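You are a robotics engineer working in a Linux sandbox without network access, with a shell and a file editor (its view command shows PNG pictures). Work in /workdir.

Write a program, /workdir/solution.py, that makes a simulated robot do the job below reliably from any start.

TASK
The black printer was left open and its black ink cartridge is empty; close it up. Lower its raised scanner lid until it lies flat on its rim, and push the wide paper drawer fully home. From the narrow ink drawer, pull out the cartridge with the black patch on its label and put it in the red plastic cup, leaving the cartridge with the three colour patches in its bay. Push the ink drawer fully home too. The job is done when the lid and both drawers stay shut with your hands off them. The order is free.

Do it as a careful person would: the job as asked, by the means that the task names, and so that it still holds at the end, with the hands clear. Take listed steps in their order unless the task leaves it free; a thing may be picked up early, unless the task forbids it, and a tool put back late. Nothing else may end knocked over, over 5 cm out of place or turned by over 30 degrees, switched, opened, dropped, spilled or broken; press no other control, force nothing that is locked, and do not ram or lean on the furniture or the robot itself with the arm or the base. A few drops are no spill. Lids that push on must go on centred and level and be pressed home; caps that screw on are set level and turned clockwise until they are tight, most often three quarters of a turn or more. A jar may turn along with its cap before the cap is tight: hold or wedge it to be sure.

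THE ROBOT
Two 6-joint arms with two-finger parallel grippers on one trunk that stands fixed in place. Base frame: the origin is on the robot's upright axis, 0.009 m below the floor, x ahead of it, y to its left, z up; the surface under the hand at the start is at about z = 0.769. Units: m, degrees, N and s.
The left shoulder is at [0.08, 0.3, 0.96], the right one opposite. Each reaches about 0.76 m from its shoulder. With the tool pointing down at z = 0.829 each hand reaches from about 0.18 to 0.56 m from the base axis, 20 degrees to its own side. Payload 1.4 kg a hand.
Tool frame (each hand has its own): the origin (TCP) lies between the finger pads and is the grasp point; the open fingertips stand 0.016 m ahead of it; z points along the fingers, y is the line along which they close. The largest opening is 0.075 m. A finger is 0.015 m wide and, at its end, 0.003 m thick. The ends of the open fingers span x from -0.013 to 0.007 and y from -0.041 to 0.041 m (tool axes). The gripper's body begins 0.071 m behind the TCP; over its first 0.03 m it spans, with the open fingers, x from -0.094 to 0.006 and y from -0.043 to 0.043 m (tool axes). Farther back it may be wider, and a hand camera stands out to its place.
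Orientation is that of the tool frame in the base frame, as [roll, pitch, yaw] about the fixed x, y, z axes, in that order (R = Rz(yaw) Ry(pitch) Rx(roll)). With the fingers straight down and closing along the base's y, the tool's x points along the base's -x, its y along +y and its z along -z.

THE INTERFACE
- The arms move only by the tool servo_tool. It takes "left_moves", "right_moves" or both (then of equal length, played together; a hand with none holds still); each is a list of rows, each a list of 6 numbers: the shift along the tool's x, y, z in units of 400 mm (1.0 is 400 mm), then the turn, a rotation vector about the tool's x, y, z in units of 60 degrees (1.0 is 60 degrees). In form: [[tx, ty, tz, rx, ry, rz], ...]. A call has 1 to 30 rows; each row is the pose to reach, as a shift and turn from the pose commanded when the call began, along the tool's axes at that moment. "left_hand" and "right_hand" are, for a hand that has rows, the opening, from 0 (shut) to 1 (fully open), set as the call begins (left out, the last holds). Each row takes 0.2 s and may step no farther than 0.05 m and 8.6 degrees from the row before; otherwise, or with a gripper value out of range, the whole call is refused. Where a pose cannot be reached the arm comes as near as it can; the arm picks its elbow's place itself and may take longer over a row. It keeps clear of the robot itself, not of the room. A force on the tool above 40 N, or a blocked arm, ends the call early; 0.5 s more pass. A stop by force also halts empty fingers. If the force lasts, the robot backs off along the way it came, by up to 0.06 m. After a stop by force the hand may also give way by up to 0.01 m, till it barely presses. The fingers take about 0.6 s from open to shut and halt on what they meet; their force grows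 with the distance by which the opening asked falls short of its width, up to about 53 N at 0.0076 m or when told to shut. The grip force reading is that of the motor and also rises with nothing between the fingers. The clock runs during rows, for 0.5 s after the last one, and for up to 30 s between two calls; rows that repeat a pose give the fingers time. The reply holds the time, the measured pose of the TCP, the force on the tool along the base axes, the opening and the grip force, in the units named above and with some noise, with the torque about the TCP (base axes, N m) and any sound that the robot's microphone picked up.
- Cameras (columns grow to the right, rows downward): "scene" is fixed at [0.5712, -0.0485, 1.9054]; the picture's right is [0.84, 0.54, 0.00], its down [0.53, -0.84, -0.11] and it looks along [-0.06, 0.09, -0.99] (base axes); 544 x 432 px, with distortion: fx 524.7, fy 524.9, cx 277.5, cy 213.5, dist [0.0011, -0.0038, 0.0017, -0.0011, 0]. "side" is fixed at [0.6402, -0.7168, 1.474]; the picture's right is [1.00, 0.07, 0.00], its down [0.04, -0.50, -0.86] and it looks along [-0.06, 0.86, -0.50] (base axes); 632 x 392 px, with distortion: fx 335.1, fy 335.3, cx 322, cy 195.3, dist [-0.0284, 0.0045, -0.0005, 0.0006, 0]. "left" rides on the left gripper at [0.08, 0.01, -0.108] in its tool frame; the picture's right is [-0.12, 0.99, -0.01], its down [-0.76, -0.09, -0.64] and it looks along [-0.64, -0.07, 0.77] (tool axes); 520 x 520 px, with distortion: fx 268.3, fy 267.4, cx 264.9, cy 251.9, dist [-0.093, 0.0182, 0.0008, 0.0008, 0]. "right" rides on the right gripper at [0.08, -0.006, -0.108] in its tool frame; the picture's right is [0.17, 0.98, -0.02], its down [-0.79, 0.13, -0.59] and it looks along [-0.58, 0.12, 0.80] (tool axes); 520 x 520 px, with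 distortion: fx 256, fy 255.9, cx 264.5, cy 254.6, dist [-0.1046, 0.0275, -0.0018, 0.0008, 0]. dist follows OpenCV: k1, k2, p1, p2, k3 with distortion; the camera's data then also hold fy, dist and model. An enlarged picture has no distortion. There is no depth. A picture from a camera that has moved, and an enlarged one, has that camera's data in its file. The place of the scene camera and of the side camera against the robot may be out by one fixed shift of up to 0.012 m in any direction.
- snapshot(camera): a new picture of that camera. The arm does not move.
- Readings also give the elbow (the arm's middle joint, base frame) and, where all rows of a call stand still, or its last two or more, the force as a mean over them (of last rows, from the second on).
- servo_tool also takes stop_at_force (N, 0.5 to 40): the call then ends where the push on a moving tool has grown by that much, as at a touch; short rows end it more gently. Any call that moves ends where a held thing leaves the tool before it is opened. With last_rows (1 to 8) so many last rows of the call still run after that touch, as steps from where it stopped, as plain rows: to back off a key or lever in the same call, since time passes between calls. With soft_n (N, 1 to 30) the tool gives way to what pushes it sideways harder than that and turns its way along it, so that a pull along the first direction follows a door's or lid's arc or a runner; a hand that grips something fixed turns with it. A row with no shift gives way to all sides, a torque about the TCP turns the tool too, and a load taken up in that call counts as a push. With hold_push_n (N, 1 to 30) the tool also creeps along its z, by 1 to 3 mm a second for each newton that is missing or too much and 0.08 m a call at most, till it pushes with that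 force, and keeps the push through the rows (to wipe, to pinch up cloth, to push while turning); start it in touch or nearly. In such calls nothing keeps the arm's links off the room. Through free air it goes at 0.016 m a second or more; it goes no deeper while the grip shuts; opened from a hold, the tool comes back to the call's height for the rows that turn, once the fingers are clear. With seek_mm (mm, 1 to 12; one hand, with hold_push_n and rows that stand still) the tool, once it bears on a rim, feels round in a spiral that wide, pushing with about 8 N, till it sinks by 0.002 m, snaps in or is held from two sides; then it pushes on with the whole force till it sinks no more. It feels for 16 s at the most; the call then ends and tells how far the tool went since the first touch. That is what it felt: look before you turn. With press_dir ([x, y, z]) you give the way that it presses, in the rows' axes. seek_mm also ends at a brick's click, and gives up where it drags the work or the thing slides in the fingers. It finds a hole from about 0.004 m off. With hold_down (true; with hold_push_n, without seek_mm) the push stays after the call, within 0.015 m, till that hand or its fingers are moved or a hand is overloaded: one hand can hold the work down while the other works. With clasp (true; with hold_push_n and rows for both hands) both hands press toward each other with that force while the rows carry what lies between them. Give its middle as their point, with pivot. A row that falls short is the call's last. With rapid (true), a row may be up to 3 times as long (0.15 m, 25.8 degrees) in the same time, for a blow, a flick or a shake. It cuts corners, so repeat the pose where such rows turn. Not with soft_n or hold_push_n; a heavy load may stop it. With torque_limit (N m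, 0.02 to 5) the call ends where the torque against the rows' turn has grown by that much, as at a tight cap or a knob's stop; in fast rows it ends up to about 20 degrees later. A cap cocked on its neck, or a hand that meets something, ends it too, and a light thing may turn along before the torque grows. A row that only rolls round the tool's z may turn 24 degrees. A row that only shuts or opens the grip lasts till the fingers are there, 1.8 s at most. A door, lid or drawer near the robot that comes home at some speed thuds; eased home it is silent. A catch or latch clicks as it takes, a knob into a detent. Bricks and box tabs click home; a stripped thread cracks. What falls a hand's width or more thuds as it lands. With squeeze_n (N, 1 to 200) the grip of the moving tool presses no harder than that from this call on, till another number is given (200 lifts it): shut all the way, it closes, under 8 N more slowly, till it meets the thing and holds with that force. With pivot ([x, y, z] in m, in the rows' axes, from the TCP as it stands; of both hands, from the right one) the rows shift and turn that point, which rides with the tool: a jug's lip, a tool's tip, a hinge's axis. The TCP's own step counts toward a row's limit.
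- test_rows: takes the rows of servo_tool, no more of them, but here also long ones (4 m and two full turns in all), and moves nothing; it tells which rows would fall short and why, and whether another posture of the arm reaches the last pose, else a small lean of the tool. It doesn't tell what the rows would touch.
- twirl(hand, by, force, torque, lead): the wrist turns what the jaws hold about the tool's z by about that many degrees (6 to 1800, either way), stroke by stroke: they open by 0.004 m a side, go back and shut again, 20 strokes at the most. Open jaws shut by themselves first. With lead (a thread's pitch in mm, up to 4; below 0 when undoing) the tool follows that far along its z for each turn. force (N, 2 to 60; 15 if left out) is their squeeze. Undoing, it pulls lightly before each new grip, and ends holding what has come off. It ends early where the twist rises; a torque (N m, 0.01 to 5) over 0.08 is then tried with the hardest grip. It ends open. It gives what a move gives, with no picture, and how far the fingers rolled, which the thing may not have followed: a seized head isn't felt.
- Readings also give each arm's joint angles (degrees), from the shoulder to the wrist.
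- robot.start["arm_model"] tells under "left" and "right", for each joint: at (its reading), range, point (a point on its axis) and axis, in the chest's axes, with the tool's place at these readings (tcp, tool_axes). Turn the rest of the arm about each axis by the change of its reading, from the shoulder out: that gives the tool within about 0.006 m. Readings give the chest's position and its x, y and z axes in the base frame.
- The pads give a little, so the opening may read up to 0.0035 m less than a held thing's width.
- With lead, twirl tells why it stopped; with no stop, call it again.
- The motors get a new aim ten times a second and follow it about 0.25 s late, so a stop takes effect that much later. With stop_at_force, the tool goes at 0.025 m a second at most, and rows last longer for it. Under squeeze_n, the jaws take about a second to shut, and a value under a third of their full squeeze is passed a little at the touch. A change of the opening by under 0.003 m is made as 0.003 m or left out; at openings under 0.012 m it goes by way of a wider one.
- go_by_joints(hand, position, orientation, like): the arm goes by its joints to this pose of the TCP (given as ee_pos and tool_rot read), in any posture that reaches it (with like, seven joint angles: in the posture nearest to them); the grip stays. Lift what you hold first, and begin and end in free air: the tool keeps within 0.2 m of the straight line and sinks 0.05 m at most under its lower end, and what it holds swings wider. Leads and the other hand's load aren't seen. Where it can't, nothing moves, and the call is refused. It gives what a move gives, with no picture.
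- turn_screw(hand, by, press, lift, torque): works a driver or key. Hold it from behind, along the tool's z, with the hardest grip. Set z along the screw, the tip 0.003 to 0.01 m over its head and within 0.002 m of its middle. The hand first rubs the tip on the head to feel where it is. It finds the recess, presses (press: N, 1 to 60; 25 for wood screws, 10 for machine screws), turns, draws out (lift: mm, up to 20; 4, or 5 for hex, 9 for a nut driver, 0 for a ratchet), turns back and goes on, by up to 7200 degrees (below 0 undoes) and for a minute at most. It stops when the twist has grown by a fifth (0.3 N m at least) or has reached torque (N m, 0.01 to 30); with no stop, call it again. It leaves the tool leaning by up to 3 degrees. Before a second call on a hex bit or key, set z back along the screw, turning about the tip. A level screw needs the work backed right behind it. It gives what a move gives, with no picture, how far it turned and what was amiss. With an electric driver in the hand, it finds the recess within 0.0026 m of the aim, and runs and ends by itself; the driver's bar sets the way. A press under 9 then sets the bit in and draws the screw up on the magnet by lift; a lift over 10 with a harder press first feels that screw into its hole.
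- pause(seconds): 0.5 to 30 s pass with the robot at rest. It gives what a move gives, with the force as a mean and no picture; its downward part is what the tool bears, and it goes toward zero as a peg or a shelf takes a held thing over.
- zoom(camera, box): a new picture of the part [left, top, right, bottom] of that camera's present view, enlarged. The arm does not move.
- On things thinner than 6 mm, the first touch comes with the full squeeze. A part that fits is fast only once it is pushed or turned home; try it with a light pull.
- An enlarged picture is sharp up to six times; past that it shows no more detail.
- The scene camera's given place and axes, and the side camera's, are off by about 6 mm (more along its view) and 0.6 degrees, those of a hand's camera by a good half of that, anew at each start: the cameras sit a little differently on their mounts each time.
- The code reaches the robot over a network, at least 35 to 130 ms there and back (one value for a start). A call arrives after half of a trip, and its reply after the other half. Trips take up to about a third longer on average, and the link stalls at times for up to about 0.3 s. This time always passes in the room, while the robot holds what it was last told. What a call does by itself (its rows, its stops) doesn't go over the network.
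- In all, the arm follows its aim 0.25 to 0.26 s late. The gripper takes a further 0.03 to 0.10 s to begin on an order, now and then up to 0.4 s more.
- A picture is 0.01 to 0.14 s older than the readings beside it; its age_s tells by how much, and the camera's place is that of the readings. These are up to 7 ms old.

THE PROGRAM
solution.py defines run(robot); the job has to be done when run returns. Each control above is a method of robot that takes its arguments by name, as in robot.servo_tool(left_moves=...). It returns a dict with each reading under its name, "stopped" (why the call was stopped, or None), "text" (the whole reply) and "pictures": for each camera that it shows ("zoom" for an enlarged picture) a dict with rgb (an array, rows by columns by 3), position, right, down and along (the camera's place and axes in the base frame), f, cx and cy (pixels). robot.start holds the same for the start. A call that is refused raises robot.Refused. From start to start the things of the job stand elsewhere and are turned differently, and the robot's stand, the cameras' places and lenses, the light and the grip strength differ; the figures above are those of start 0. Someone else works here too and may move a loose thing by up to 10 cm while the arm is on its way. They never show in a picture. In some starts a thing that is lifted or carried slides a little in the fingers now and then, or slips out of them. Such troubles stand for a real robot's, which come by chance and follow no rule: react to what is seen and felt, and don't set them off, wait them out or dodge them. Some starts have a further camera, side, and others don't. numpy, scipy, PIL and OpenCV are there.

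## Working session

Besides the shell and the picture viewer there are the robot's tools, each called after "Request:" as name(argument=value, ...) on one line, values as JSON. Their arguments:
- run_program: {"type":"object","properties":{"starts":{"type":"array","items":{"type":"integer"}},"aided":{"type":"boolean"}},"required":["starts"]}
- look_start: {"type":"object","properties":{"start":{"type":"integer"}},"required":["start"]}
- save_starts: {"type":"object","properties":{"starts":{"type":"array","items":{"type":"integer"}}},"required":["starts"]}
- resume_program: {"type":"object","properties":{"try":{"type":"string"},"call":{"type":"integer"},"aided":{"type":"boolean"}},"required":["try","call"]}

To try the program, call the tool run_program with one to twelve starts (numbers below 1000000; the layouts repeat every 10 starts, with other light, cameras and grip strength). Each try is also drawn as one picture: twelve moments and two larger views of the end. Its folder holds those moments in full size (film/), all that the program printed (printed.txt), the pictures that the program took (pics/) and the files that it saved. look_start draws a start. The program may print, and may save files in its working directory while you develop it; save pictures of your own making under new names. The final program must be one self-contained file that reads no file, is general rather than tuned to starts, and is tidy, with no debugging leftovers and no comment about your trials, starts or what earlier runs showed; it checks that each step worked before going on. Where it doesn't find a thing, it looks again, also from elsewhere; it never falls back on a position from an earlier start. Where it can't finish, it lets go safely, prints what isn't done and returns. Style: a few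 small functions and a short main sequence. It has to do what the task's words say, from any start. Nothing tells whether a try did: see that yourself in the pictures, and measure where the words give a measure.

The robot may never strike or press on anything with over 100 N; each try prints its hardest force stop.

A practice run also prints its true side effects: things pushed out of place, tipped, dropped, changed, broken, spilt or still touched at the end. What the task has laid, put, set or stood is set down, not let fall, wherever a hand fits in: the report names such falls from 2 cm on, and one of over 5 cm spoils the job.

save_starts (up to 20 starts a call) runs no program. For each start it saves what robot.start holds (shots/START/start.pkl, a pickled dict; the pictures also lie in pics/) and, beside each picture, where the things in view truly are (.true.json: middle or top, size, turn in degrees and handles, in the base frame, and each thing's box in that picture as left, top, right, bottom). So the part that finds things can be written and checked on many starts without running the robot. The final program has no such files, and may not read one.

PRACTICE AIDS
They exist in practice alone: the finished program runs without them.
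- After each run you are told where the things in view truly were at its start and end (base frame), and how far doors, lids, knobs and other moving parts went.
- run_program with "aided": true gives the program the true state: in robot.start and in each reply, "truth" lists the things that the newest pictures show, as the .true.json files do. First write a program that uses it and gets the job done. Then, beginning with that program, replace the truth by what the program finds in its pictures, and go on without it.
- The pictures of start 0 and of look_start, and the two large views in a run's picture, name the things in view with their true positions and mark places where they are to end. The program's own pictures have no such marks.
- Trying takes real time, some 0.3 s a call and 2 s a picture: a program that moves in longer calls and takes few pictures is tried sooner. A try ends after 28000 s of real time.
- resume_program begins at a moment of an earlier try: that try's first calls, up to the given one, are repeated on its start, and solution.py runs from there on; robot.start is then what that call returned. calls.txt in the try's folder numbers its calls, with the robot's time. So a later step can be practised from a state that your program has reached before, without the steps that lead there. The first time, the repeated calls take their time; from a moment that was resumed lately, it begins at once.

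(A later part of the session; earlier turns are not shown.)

```bash
cd /workdir/dev && cat src/60_survey.py && cat ed.py && cat mk.sh
```

```text
# ---------------------------------------------------------------- taking stock

PRINTER_FRONT = grid((-0.11, 0.01), (-0.2, 0.13), (0.02, 0.11))


def park_and_calibrate(arm):
    """Draw the arm back, and find its camera's place from the fingers against a bright background."""
    if not arm.parked():
        arm.move([inverse(arm.base, arm.pose()[0] + (-0.02, 0, 0.08), tool_axes(0, 5))], rest=0)
    for swing, raised in ((0, 20), (0, 45), (25, 35), (-25, 35)):
        arm.move([LOOKOUT + (swing, 0, 0, -raised, 0, 0)], rest=3)
        shift = camera_shift(arm.view(), *arm.pose(), arm.opening)
        if shift is not None:
            arm.mount = shift
            break
    arm.move([PARK], opening=GRASP_OPENING)


def overviews(room):
    """Pictures of the desk from the fixed cameras and then, if more are asked for, from the idle hands."""
    yield from ((camera, room.view(camera)) for camera in room.cameras)
    for arm in filter(Arm.parked, room.arms):
        for swing in (0, 35, -35):
            arm.move([LOOKOUT + (swing, 0, 0, 0, 0, 0)], rest=3)
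            yield arm.side, room.view(arm.side)
        arm.move([PARK])


def fit_printer(view, printer):
    """Measure a roughly placed printer in an enlarged picture; tells whether it fits."""
    slack = (0.01, 0.01, 0.01, 0.02)
    printer.origin, printer.axes, printer.ink, printer.paper, _ = fit_front(
        view, printer, printer.origin, printer.axes, slack, (0.01, 0.006, 0.003))
    printer.black_bay, printer.patch_ends = read_labels(view, printer)
    printer.origin, printer.axes, printer.ink, printer.paper, met = fit_depth(
        view, printer, printer.origin, printer.axes, slack)
    return min(met[1:]) > 0.5


def find_printer(room):
    for camera, view in overviews(room):
        with contextlib.suppress(Trouble):
            printer = printer_in(view)
            if fit_printer(room.view(camera, view.box(printer.point(PRINTER_FRONT))), printer):
                return printer
    raise Trouble("the printer is not found")


def cup_views(room):
    """The cup as each fixed view shows it, with the enlarged picture."""
    desk_z = room.printer.origin[2]
    for camera, view in overviews(room):
        cup = cup_in(view, desk_z)
        if cup:
            view = room.view(camera, view.box(Cup(cup.foot, 2).edges()[:, 0]))
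            yield cup_in(view, desk_z) or cup, view
    raise Trouble("the cup is not seen")


def find_cup(room):
    return next(cup_views(room))[0]


def cup_is_filled(room):
    park(room)
    for room.cup, view in cup_views(room):
        filled = is_filled(view, room.cup)
        if filled is not None:
            return filled


def bay_is_filled(room):
    """Whether the black cartridge stands in its bay, at any height. Measures the ink drawer anew."""
    printer = room.printer
    view = room.view("scene", room.before["scene"].box(printer.point(PRINTER_FRONT)))
    slack = (0.001, 0.01, 0.01, 0.01)
    *_, ink, _, met = fit_front(view, printer, printer.origin, printer.axes, slack, (0.01, 0.005, 0.002))
    printer.ink = ink if min(met[0], met[2]) > 0.5 else INK_TRAVEL
    return lift_in_bay(view, printer) is not None


def find_fallen(room):
    """Spot, heading and size of the cartridge where it lies on the desk."""
    printer = room.printer

    def free(spots):
        u, v, _ = np.moveaxis(printer.local(spots), -1, 0)
        return ((u < -printer.ink - 0.01) | (abs(v) > 0.195)) & (spots[..., 0] > 0.19)

    for camera in room.cameras:
        fallen = fallen_in(room.view(camera), room.before[camera], printer.point((-0.1, -0.3, 0)), free)
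        if fallen:
            return fallen
    raise Trouble("the fallen cartridge is not found")


def correct_depth(view, printer, origin, axes):
    """Shift the printer's body to where a hand's picture shows it behind the drawers; gives that fit, or None."""
    *_, ink, paper, met = fit = fit_depth(view, printer, origin, axes, (0.05, 10, 0.01, 0.01))
    if met[0] < 0.75 or min(met) < 0.45:
        return None
    printer.origin = printer.origin + (ink - printer.ink) * printer.axes[:, 0]
    printer.ink, printer.paper = ink, paper
    return fit


def sight_printer(room, arm):
    """Learn from the hand's picture of the printer where the hand truly is."""
    printer, view = room.printer, arm.view()
    origin, axes = (printer.origin, printer.axes) if arm.sightings else printer_near(view, printer)
    slack = (0.05, 1.5 if arm.sightings else 10, 0.001, 0.001)
    fit = fit_front(view, printer, origin, axes, slack, (0.009, 0.005, 0.003) * 3 + (0.001,))
    if fit[-1][0] < 0.7:
        fit = correct_depth(view, printer, *fit[:2]) or fit
    origin, axes, ink, _, met = fit
    if min(met[1:3]) < 0.45 or max(met[0], met[3]) < 0.45:
        raise Trouble(f"the {arm.side} hand does not see the printer")
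    printer.ink = ink
    place, tool = arm.pose()
    arm.learn(printer.point((place - origin) @ axes), printer.axes @ axes.T @ tool)


def plan_look(room, arm, target, angles):
    """Cost and posture in which the hand's camera sees a point clear of the fingers, with the tool near some angles."""
    usual = np.r_[angles, 0.24] + (heading(room.printer.axes[:, 0]), 0, 0, 0)

    def posture(x):
        axes = tool_axes(x[..., 0], x[..., 1], x[..., 2])
        return inverse(arm.base, target - axes @ HAND_CAMERA - x[..., 3:] * (axes @ CLEAR_SIGHT), axes)

    def cost(x):
        unusual = np.sum(((x - usual) / (90, 40, 60, 0.2)) ** 2, axis=1)
        return 4 * room.strain(arm, posture(x), hand_balls(arm.opening, tips=True) + (0, 0, 0, 0.01)) + unusual

    least, best = plan(cost, usual - (45, 15, 20, 0.03), usual + (45, 20, 20, 0.1))
    return least, posture(best)


def looks(room, arms, target, sides):
    """Bring the arms in turn to see a point of the printer from several sides, each a yaw, tilt and roll."""
    for arm, angles in itertools.product(arms, sides):
        cost, posture = plan_look(room, arm, room.printer.point(target), angles)
        if cost < 1.5:
            travel(room, arm, posture, rest=3)
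            yield arm


def take_stock(room):
    """Find the printer and the cup, and let each arm that gets near enough see the printer, to learn its errors."""
    for arm in room.arms:
        park_and_calibrate(arm)
    room.before = {camera: room.view(camera) for camera in room.cameras}
    room.printer = find_printer(room)
    room.cup = find_cup(room)
    for arm in looks(room, room.arms, room.printer.label(-0.11), [(0, 25, 0), (-20, 45, 30), (15, 50, -40)]):
        with contextlib.suppress(Trouble):
            sight_printer(room, arm)
    if not room.able_arms():
        raise Trouble("neither hand sees the printer")


def find_lid(room):
    for arm in looks(room, room.able_arms()[::-1], (-0.04, 0, 0.26), grid((0, 25, -25), (100,), (0,))):
        angle = lid_angle(arm.view(), room.printer)
        if angle is not None:
            return angle
    raise Trouble("the lid's edge is not seen")
def rep(f,*pairs):
    p='/workdir/dev/src/'+[x for x in __import__('os').listdir('/workdir/dev/src') if x.startswith(f)][0] if f[0].isdigit() else f
    s=open(p).read()
    for pr in pairs:
        if len(pr)==2:
            assert pr[0] in s,pr[0]; s=s.replace(pr[0],pr[1])
        else:
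            a=s.index(pr[0]); b=s.index(pr[1],a+1) if pr[1] else len(s); s=s[:a]+pr[2]+s[b:]
    open(p,'w').write(s)
cd /workdir/dev; cat src/*.py > lib.py; cat lib.py dbg.py > ../solution.py; python3 -m py_compile ../solution.py; wc -l lib.py
```

```bash
cd /workdir/dev && cat src/10_head.py src/20_vision.py src/30_cup.py
```

```text
"""Close up the printer: black cartridge into the cup, both drawers home, lid down.

The printer is found in a fixed camera and then measured again by the camera of
each hand that works on it, which also gives the error of that arm's readings.
Lengths are in m, angles in degrees, forces in N.
"""
import contextlib
import copy
import itertools

import cv2
import numpy as np
from scipy.ndimage import map_coordinates, uniform_filter1d
from scipy.optimize import least_squares
from scipy.spatial.transform import Rotation

UP = np.array([0.0, 0.0, 1.0])
ROUGH_DESK_Z = 0.765

# The printer's shape. Its frame lies on the desk under the middle of its front:
# u runs into the printer, v to the left of one who faces it, z up.
BAYS_V = (-0.1416, -0.1722)
INK_V, INK_TRAVEL = -0.157, 0.1
CARTRIDGE_U = 0.053  # with the ink drawer shut
CARTRIDGE_TOP = 0.066
CARTRIDGE = np.array([0.052, 0.022, 0.046])
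LABEL = (0.046, 0.0203)
PATCH = (0.0101, 0.0158)
PATCH_U = 0.0144
PAPER_U, PAPER_WIDTH, PAPER_Z = 0.0082, 0.216, 0.0185  # with the paper drawer shut
DISPLAY_CORNERS = [(-0.0336, -0.116, 0.1008), (-0.0065, -0.116, 0.113),
                   (-0.0065, -0.0505, 0.113), (-0.0336, -0.0505, 0.1008)]
PANEL_U = -0.042  # the key panel's front edge, which overhangs beside the ink drawer
HINGE = np.array([0.322, 0.0, 0.135])
LID_LENGTH, LID_HALF_WIDTH, LID_TOP = 0.322, 0.192, 0.005
LID_TRAVEL = 70.0
LID_REACH = 0.3  # from the hinge to where the lid is pressed
DRAWER_FRONTS = {"ink": (-0.002, 0.0, 0.058), "paper": (-0.011, 0.0, 0.014)}
PUSH_STRIPS_V = {"ink": [(-0.165, -0.156)], "paper": [(-0.099, -0.094), (0.094, 0.099)], "lid": [(-0.16, 0.16)]}
CROWDED_DESK = ((-0.01, -1.0, -1.0), (1.0, -0.2, 0.12))  # beside the printer, where only the fingers may go

CUP_RADIUS, CUP_FOOT_RADIUS, CUP_HEIGHT = 0.038, 0.0255, 0.069

# A finger's outer edge on the camera's side, in the tool frame, with the hand shut.
FINGER_OUTLINE = np.array([(0.0065, 0.0005, 0.016), (0.0065, 0.003, 0.016), (0.0065, 0.0036, 0.013),
                           (0.0065, 0.0079, -0.0116), (0.0065, 0.0182, -0.036)])


class Trouble(Exception):
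    """A step cannot be done."""


def unit(v):
    return v / np.linalg.norm(v, axis=-1, keepdims=True)


def turn(vector):
    """Rotation matrix of a rotation vector in degrees."""
    return Rotation.from_rotvec(vector, degrees=True).as_matrix()


def turn_vector(matrix):
    return Rotation.from_matrix(matrix).as_rotvec(degrees=True)


def heading(v):
    return np.degrees(np.arctan2(v[1], v[0]))


def grid(*axes):
    """All combinations of the given values, one to a row."""
    return np.array(list(itertools.product(*axes)), float)


# ---------------------------------------------------------------- pictures

class View:
    """A picture with its camera's geometry."""

    def __init__(self, picture):
        self.rgb = cv2.GaussianBlur(np.asarray(picture["rgb"], np.float32), (0, 0), 0.6)
        self.white = self.rgb.min(axis=2)
        self.place = np.array(picture["position"], float)
        axes = np.array([picture["right"], picture["down"], picture["along"]]).T
        self.axes = Rotation.from_matrix(axes).as_matrix()
        self.f = np.array([picture["f"], picture.get("fy", picture["f"])])
        self.centre = np.array([picture["cx"], picture["cy"]])
        self.dist = np.array(picture.get("dist", np.zeros(5)), float)
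        self.size = np.array(self.white.shape[::-1])

    def project(self, points):
        q = (points - self.place) @ self.axes
        x, y = (np.clip(q[..., i] / np.maximum(q[..., 2], 1e-3), -1.7, 1.7) for i in (0, 1))
        k1, k2, p1, p2 = self.dist[:4]
        r = x * x + y * y
        gain = 1 + k1 * r + k2 * r * r
        return np.stack([x * gain + 2 * p1 * x * y + p2 * (r + 2 * x * x),
                         y * gain + 2 * p2 * x * y + p1 * (r + 2 * y * y)], -1) * self.f + self.centre

    def rays(self, pixels):
        lens = np.array([[self.f[0], 0, self.centre[0]], [0, self.f[1], self.centre[1]], [0, 0, 1]])
        xy = cv2.undistortPoints(np.array(pixels, float).reshape(-1, 1, 2), lens, self.dist)[:, 0]
        return unit(np.c_[xy, np.ones(len(xy))] @ self.axes.T)

    def on_level(self, pixels, z):
        rays = self.rays(pixels)
        return self.place + rays * (z - self.place[2]) / rays[:, 2:]

    def scale(self, point):
        """Pixels per metre at a point."""
        return self.f[0] / max((point - self.place) @ self.axes[:, 2], 0.02)

    def box(self, points):
        """The part of the picture that holds the points."""
        pixels = self.project(points)
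        low = np.clip(pixels.min(axis=0) - 6, 0, self.size - 40)
        return [int(n) for n in (*low, *np.clip(pixels.max(axis=0) + 6, low + 40, self.size))]


def sample(image, pixels):
    return map_coordinates(image, [pixels[..., 1], pixels[..., 0]], order=1, cval=np.nan)


def take_picture(robot, camera, box=None):
    if box is None:
        return View(robot.snapshot(camera=camera)["pictures"][camera])
    return View(robot.zoom(camera=camera, box=box)["pictures"]["zoom"])


def placed(edges, origin, axes=np.eye(3)):
    """Edges, each a point with the ways along it and to its bright side, moved into another frame."""
    return edges @ axes.T + np.outer((1, 0, 0), origin)


def find_edges(view, image, edges, reach):
    """The dark-to-bright step nearest to each expected edge: which were found, their pixels and normals."""
    pixels, ahead, bright = (view.project(edges[:, 0] + 1e-3 * way) for way in (0, edges[:, 1], edges[:, 2]))
    normals = unit(ahead - pixels + 1e-9)[:, ::-1] * (1, -1)
    normals *= np.sign(np.sum(normals * (bright - pixels), axis=1, keepdims=True))
    steps = np.arange(-np.ceil(reach) - 1, np.ceil(reach) + 1.1, 0.25)
    profile = sample(image, pixels[:, None] + steps[:, None] * normals[:, None])
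    rise, steps = np.nan_to_num(profile[:, 8:] - profile[:, :-8]), steps[4:-4]
    peak = np.argmax(rise * (1 - 0.4 * (steps / steps[-1]) ** 2), axis=1)
    height = rise[np.arange(len(rise)), peak]
    weight = np.maximum(rise - 0.6 * height[:, None], 0) * (abs(steps - steps[peak, None]) < 2) + 1e-9
    found = (height > 6) & (peak > 0) & (peak < len(steps) - 1)
    return found, pixels + (weight @ steps / weight.sum(axis=1))[:, None] * normals, normals


def fit_outline(view, image, outline, spread, reaches):
    """The x, within about its spread, for which the edges outline(x) lie on those of an image.

    Edges are sought within each of the reaches in turn. Also tells for each if it is met; NaN out of sight.
    """
    x = np.zeros(len(spread))
    scale = view.scale(outline(x)[:, 0].mean(axis=0))
    for reach in np.maximum(2, scale * np.array(reaches)):
        found, pixels, normals = find_edges(view, image, outline(x), reach)

        def misses(x):
            return np.sum((view.project(outline(x)[:, 0]) - pixels) * normals, axis=1)

        for _ in range(3):
            weight = found / (1 + (misses(x) / (0.3 * reach)) ** 2)
            x = least_squares(lambda y: np.r_[misses(y * spread) * weight, y], x / spread).x * spread
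    met = found & (abs(misses(x)) < max(1, 0.0007 * scale))
    return x, np.where(np.isfinite(sample(image, pixels)), met, np.nan)


def share(met, fewest):
    """The share of the edges in sight that are met; it is less where too few are in sight."""
    return np.nansum(met) / max(np.isfinite(met).sum(), fewest)


# ---------------------------------------------------------------- finding the printer

def label_pairs():
    """(bright, dark) pairs of points on and beside the labels, from the point between them."""
    pairs = []
    for v, s in grid((-0.0153, 0.0153), (-1, 1)):
        pairs += [[(u, v + s * 0.007, 0), (u, v + s * 0.015, 0)] for u in (-0.016, -0.004, 0.004, 0.016)]
        pairs += [[(0, v + s * 0.005, 0), (s * 0.032, v, 0)], [(s * 0.019, v, 0), (s * 0.031, v, 0)]]
    return np.array(pairs)


def paper_pairs(u):
    """The same for the paper, with its front edge u behind the point between the labels."""
    pairs = [[(0.006, v, 0), (-0.006, v, 0)] for v in np.linspace(-0.1, 0.1, 11)]
    pairs += [[(d, s * 0.101, 0), (d, s * 0.114, 0)] for d, s in grid((0.006, 0.012, 0.018), (-1, 1))]
    return np.array(pairs) + (u, -INK_V, PAPER_Z - CARTRIDGE_TOP)


def bright_spots(view, scale):
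    """Pixels of bright things no wider than a label."""
    size, step = int(0.035 * scale) | 1, max(1, int(0.003 * scale))
    around = cv2.morphologyEx(view.white, cv2.MORPH_OPEN, np.ones((size, size)))
    mask = view.white + 25 > 1.5 * (around + 25)
    mask[0, 0] = True
    return np.argwhere(mask[::step, ::step])[:, ::-1] * float(step)


def match_front(view, guesses):
    """Of (places between the labels, printer axes), the one that best explains the picture."""
    level = np.log(view.white + 25)

    def contrast(places, axes, pairs):
        points = places[:, None] + pairs.reshape(-1, 3) @ np.swapaxes(axes, -1, -2)
        values = sample(level, view.project(points))
        return np.nan_to_num(np.tanh(values[:, ::2] - values[:, 1::2])).mean(axis=1)

    kept = []
    for places, axes in guesses:
        score = contrast(places, axes, label_pairs())
        best = np.argsort(-score)[:25]
        kept.append((score[best], places[best], np.broadcast_to(axes, (len(places), 3, 3))[best]))
    score, places, axes = (np.concatenate(column) for column in zip(*kept))
    gaps = np.arange(-0.085, 0.02, 0.004)
    paper = np.array([contrast(places, axes, paper_pairs(u)) for u in gaps])
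    best = np.argmax(score + paper.max(axis=0))
    if score[best] < 0.45 or paper[:, best].max() < 0.4:
        raise Trouble("the printer's drawers are not seen")
    return places[best], axes[best], gaps[paper[:, best].argmax()]


def rectangle(u, v, z, size):
    return [(u + a * size[0] / 2, v + b * size[1] / 2, z) for a, b in ((-1, -1), (1, -1), (1, 1), (-1, 1))]


def edge_points(corners, sides=(0, 1, 2, 3), spacing=0.003, bright=1):
    """Edges along sides of a counter-clockwise quadrangle that is brighter (1) or darker (-1) than its ground."""
    corners = np.array(corners)
    normal = bright * unit(np.cross(corners[1] - corners[0], corners[3] - corners[0]))
    rows = []
    for a, b in ((corners[i], corners[(i + 1) % 4]) for i in sides):
        points = np.linspace(a, b, max(3, int(np.linalg.norm(b - a) / spacing)) + 2)[1:-1]
        rows += [(point, unit(b - a), np.cross(normal, unit(b - a))) for point in points]
    return np.array(rows)


class Printer:
    """Where the printer stands and how far its parts are open."""

    def __init__(self, origin, axes, ink, paper):
        self.origin, self.axes, self.ink, self.paper = origin, axes, ink, paper
        self.lid = LID_TRAVEL  # until it is measured
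        self.black_bay, self.seated = 0, True
        self.lift = np.zeros(3)  # of the black cartridge, where it has slipped back into its bay
        self.patch_ends = None

    def point(self, local):
        return self.origin + np.asarray(local, float) @ self.axes.T

    def local(self, points):
        return (points - self.origin) @ self.axes

    def label(self, v=None):
        """The middle of the black cartridge's label, or the point level with it at v."""
        return np.array([CARTRIDGE_U - self.ink, BAYS_V[self.black_bay] if v is None else v, CARTRIDGE_TOP])

    def gap(self, part):
        """How far the fingertip has to go to shut "ink", "paper" or "lid"."""
        return np.radians(self.lid) * LID_REACH if part == "lid" else getattr(self, part)

    def with_gap(self, part, gap):
        changed = copy.copy(self)
        setattr(changed, part, np.degrees(gap / LID_REACH) if part == "lid" else gap)
        return changed

    def push_spot(self, part, v, gap):
        """Where the fingertip bears on a part that is open by gap, and the way that it pushes."""
        if part == "lid":
            lid_axes = turn([0, np.degrees(gap / LID_REACH), 0])
            spot, way = HINGE + lid_axes @ (-LID_REACH, 0, LID_TOP), -lid_axes[:, 2]
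        else:
            spot, way = np.array(DRAWER_FRONTS[part]) - (gap, 0, 0), (1, 0, 0)
        return self.point(spot + np.multiply.outer(v, (0, 1, 0))), self.axes @ way

    def label_edges(self, bay):
        """The outlines of a label and, once it is known, of its patch, from the label's middle."""
        outlines = [edge_points(rectangle(0, 0, 0, LABEL))]
        if self.patch_ends:
            patch = rectangle(self.patch_ends[bay] * PATCH_U, 0, 0, PATCH)
            outlines.append(edge_points(patch, spacing=0.002, bright=-1))
        return outlines

    def edges(self):
        """Sharp edges with the drawers shut, of the display, black cartridge, colour cartridge and paper."""
        black, colour = ([placed(part, (CARTRIDGE_U, BAYS_V[bay], CARTRIDGE_TOP)) for part in self.label_edges(bay)]
                         for bay in (self.black_bay, 1 - self.black_bay))
        paper = edge_points(rectangle(PAPER_U + 0.012, 0, PAPER_Z, (0.024, PAPER_WIDTH)), (0, 2, 3), 0.004)
        display = edge_points(DISPLAY_CORNERS, spacing=0.005, bright=-1)
        return [display, np.vstack(black) if self.seated else colour[0], colour[-1], paper]


def fit_front(view, printer, origin, axes, slack, reaches):
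    """Refine the printer's pose in a picture: origin, axes, both drawers' openings, shares of its edges met.

    slack tells how far the first guess may be off in height, level, ink drawer and paper drawer.
    """
    parts, pivot = printer.edges(), printer.label()
    height, level, ink, paper = slack

    def pose(x):
        new_axes = turn(x[3:6]) @ axes
        return origin + axes @ pivot + x[:3] - new_axes @ pivot, new_axes

    def outline(x):
        shifts = [(0, 0, 0), (-printer.ink - x[6], 0, 0), (x[8] - printer.ink - x[6], x[9], 0),
                  (-printer.paper - x[7], x[10], 0)]
        return placed(np.vstack([placed(part, shift) for part, shift in zip(parts, shifts)]), *pose(x))

    spread = (0.05, 0.05, height, level, level, 10, ink, paper, 0.0007, 0.0005, 0.001)
    x, met = fit_outline(view, view.white, outline, spread, reaches)
    shares = [share(part, 15) for part in np.split(met, np.cumsum([*map(len, parts)])[:3])]
    return (*pose(x), printer.ink + x[6], printer.paper + x[7], shares)


def fit_depth(view, printer, origin, axes, slack):
    """Like fit_front where only the drawers are placed well: seeks the display at each depth behind them."""
    fits = []
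    for more in np.arange(0.06, 0.105, 0.004) - printer.ink:
        guess = printer.with_gap("ink", printer.ink + more).with_gap("paper", printer.paper + more)
        fits.append(fit_front(view, guess, origin + more * axes[:, 0], axes, slack, (0.005, 0.003, 0.002, 0.001)))
    return max(fits, key=lambda fit: sum(fit[-1]))


def read_labels(view, printer):
    """Which bay holds the black cartridge, and at which end each label has its patches."""
    ends, colourful = [], []
    for v in BAYS_V:
        spots = printer.label(v) + grid((-PATCH_U, PATCH_U), (-0.0054, 0, 0.0054), (0,))
        pixels = view.project(printer.point(spots[:, None] + grid((-0.003, 0, 0.003), (-0.001, 0, 0.001), (0,))))
        colours = np.stack([sample(view.rgb[..., c], pixels).mean(axis=1) for c in range(3)], -1).reshape(2, 3, 3)
        end = int(np.argmin(colours.min(axis=2).mean(axis=1)))
        hues = colours[end] - colours[end].mean(axis=1, keepdims=True)
        ends.append(2 * end - 1)
        colourful.append(hues.std(axis=0).mean())
    if not max(colourful) > 2 * min(colourful) + 3:
        raise Trouble("the cartridges' labels cannot be told apart")
    return int(np.argmin(colourful)), ends


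def lift_in_bay(view, printer):
    """How far the black cartridge's label is seen from its seated place, or None where it is not over its bay."""
    edges = np.vstack(printer.label_edges(printer.black_bay))

    def fit(height):
        def outline(x):
            return placed(edges, printer.point(printer.label() + height * UP + x[:3]), printer.axes @ turn(x[3:]))

        x, met = fit_outline(view, view.white, outline, (0.002, 0.004, 0.003, 4, 4, 4), (0.007, 0.004, 0.002, 0.001))
        return np.mean(met == 1) - 10 * np.linalg.norm(x[:3]), height * UP + x[:3]

    score, lift = max(map(fit, np.arange(0, 0.037, 0.006)), key=lambda result: result[0])
    return lift if score > 0.55 else None


def lid_angle(view, printer):
    """The angle at which the lid's front edge ends the printer's dark outline in a picture from the front; or None."""
    angles = np.arange(-3, LID_TRAVEL + 3, 0.5)
    edge = grid((-LID_LENGTH,), np.linspace(-0.17, 0.17, 35), (LID_TOP,))
    swung = HINGE + edge @ turn(np.outer(-angles, (0, 1, 0)))
    level = sample(np.log(view.white + 15), view.project(printer.point(swung)))
    rise = np.nan_to_num(np.tanh(level[6:] - level[:-6]))
    score = rise.sum(axis=1) / np.maximum(np.count_nonzero(rise, axis=1), 15)
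    clear = np.flatnonzero(score > max(0.4, 0.7 * score.max()))
    return angles[clear[-1] + 2] if len(clear) else None


def printer_in(view):
    """The printer, roughly, as a fixed camera shows it."""
    label_z = ROUGH_DESK_Z + CARTRIDGE_TOP
    places = view.on_level(bright_spots(view, view.scale(view.on_level(view.centre, label_z)[0])), label_z)
    middle, axes, gap = match_front(view, [(places, turn(UP * yaw)) for yaw in range(-111, 112, 3)])
    ink = 0.96 * INK_TRAVEL
    printer = Printer(None, axes, ink, PAPER_U - (CARTRIDGE_U - ink) - gap)
    printer.origin = middle - axes @ printer.label(INK_V)
    return printer


def printer_near(view, printer):
    """The printer's origin and axes, roughly, in a hand's picture whose pose is some degrees out."""
    sight = printer.point(printer.label(INK_V)) - view.place
    rays = view.rays(bright_spots(view, view.scale(view.place + sight)))
    rays = np.vstack([unit(sight), rays[rays @ unit(sight) > np.cos(np.radians(20))]])
    swing = turn(np.degrees(np.cross(unit(sight), rays)) / 2)
    guesses = [(view.place + rays * np.linalg.norm(sight) * stretch, swing @ turn(unit(sight) * roll) @ printer.axes)
               for stretch, roll in grid((0.86, 0.93, 1, 1.07, 1.15), range(-9, 10, 3))]
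    middle, axes, _ = match_front(view, guesses)
    return middle - axes @ printer.label(INK_V), axes


def camera_shift(view, place, axes, opening):
    """How far a hand's camera sits from its given place (tool axes), by its fingers' outline; or None."""
    rows = []
    for side, (i, count) in itertools.product((1, -1), ((0, 3), (2, 12), (3, 10))):
        a, b = (FINGER_OUTLINE[i:i + 2] + (0, opening / 2, 0)) * (1, side, 1)
        rows += [(p, unit(b - a), np.cross((side, 0, 0), unit(b - a))) for p in np.linspace(a, b, count + 2)[1:-1]]
    shift, met = fit_outline(view, view.white, lambda x: placed(np.array(rows), place - axes @ x, axes),
                             (0.01, 0.01, 0.01), (0.01, 0.006, 0.004, 0.002, 0.001))
    return shift if np.mean(met == 1) > 0.8 else None


# ---------------------------------------------------------------- finding the cup and a fallen cartridge

class Cup:
    """A cone that stands at foot; size is its width against the usual one."""

    def __init__(self, foot, size=1.0):
        self.foot, self.size = foot, size
        self.rim = foot + CUP_HEIGHT * UP
        self.seat = self.rim - (0.12 * size - 0.091) * UP  # just over where the cartridge's underside meets its wall
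        self.radius = CUP_RADIUS * size

    def edges(self):
        """The circles of its rim and foot."""
        out = turn(np.outer(range(0, 360, 6), UP))[:, 0]
        points = np.vstack([self.rim + self.radius * out, self.foot + CUP_FOOT_RADIUS * self.size * out[::2]])
        out = np.vstack([out, out[::2]])
        return np.stack([points, np.cross(UP, out), unit((self.rim + self.foot) / 2 - points)], axis=1)


def fit_cup(view, cup, spread):
    """Refine a cup by its outline in a picture; also gives the share of the outline that is met."""
    hull = cv2.convexHull(view.project(cup.edges()[:, 0]).astype(np.float32), returnPoints=False).ravel()

    def moved(x):
        return Cup(cup.foot + x[:3], cup.size + x[3])

    x, met = fit_outline(view, view.rgb[..., 0] - view.rgb[..., 1], lambda x: moved(x).edges()[hull],
                         spread, (0.02, 0.01, 0.004, 0.002))
    return moved(x), share(met, 36)


def redness(view):
    return np.maximum(view.rgb[..., 0] - 1.6 * view.rgb[..., 1], 0)


def red_mask(view):
    red, green, blue = np.moveaxis(view.rgb, 2, 0)
    return cv2.medianBlur(((red > 2.5 * green + 12) & (red > blue)).astype(np.uint8), 3)


def cup_in(view, desk_z, size=None):
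    """The cup as a picture shows it, or None. Its distance follows from its size, if given, or the desk's height."""
    _, _, stats, middles = cv2.connectedComponentsWithStats(red_mask(view))
    for k in [k + 1 for k in np.argsort(-stats[1:, 4])[:3] if stats[k + 1, 4] > 100]:
        cup = Cup(view.on_level(middles[k], desk_z + 0.045)[0] - 0.045 * UP, size or 1)
        for _ in range(2):
            cup, met = fit_cup(view, cup, (0.03, 0.03, 0.015, 0.001) if size else (0.03, 0.03, 0.0005, 0.1))
        if met > 0.5 and abs(cup.size - 1) < 0.2 and abs(cup.foot[2] - desk_z) < 0.025:
            return cup
    return None


def is_filled(view, cup):
    """Whether something that is not red lies in the cup; None where its rim is hidden."""
    out = turn(np.outer(range(0, 360, 6), UP))[:, 0] * cup.radius
    pixels = view.project(cup.rim + np.multiply.outer((0.93, 0.55, 0.4, 0.25), out))
    red = sample(redness(view), pixels) > 5
    return None if red[0].mean() < 0.8 else bool(red[1:].mean() < 0.65)


def shift_against_cup(view, middle, axes, size):
    """How far a held cartridge is from its expected middle, where both its sides show against the cup's red."""
    faces = np.vstack([np.eye(3), -np.eye(3)])
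    seen = faces @ ((view.place - middle) @ axes) > abs(faces) @ size / 2
    edges = np.array([((a + b + t * np.cross(a, b)) * size / 2, np.cross(a, b), a + b)
                      for a in faces[seen] for b in faces[~seen] if a @ b == 0 for t in np.linspace(-0.9, 0.9, 30)])
    shift, met = fit_outline(view, redness(view), lambda x: placed(edges, middle + x, axes),
                             (0.005, 0.005, 0.005), (0.014, 0.007, 0.003, 0.001))
    sides = edges[met == 1, 2, 1]
    return shift * all(np.sum(sides == side) > 2 for side in (-1, 0, 1))


def fallen_in(view, before, around, free):
    """Spot on the desk, heading and size of the outline, new in a view, that is most like the cartridge's; or None.

    It is sought around a point, at the spots for which free(spots) holds.
    """
    change = np.log(view.rgb + 15) - np.log(before.rgb + 15)
    change[cv2.dilate(red_mask(view) | red_mask(before), np.ones((5, 5))) > 0] = 0
    plane = 0.002 * grid(range(-150, 150), range(-150, 150), (0,)).reshape(300, 300, 3)
    matches = []
    for yaw, size in itertools.product(range(0, 180, 6), (CARTRIDGE, CARTRIDGE[[0, 2, 1]])):
        spots = around + plane @ turn(yaw * UP).T
        image = cv2.remap(change, view.project(spots + size[2] * UP).astype(np.float32), None, cv2.INTER_LINEAR)
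        half, score = np.rint(size[:2] / 0.004).astype(int), 1.0 * free(spots)
        for axis in (0, 1):
            step = np.tanh((np.roll(image, 1, axis) - np.roll(image, -1, axis)) / 0.2)
            sharp = np.linalg.norm(uniform_filter1d(step, 2 * half[1 - axis] - 1, 1 - axis), axis=2)
            score *= (np.roll(sharp, half[axis], axis) * np.roll(sharp, -half[axis], axis)) ** 0.25
        matches.append((score.max(), spots.reshape(-1, 3)[score.argmax()], yaw, size))
    score, *match = max(matches, key=lambda match: match[0])
    return match if score > 0.6 else None
```

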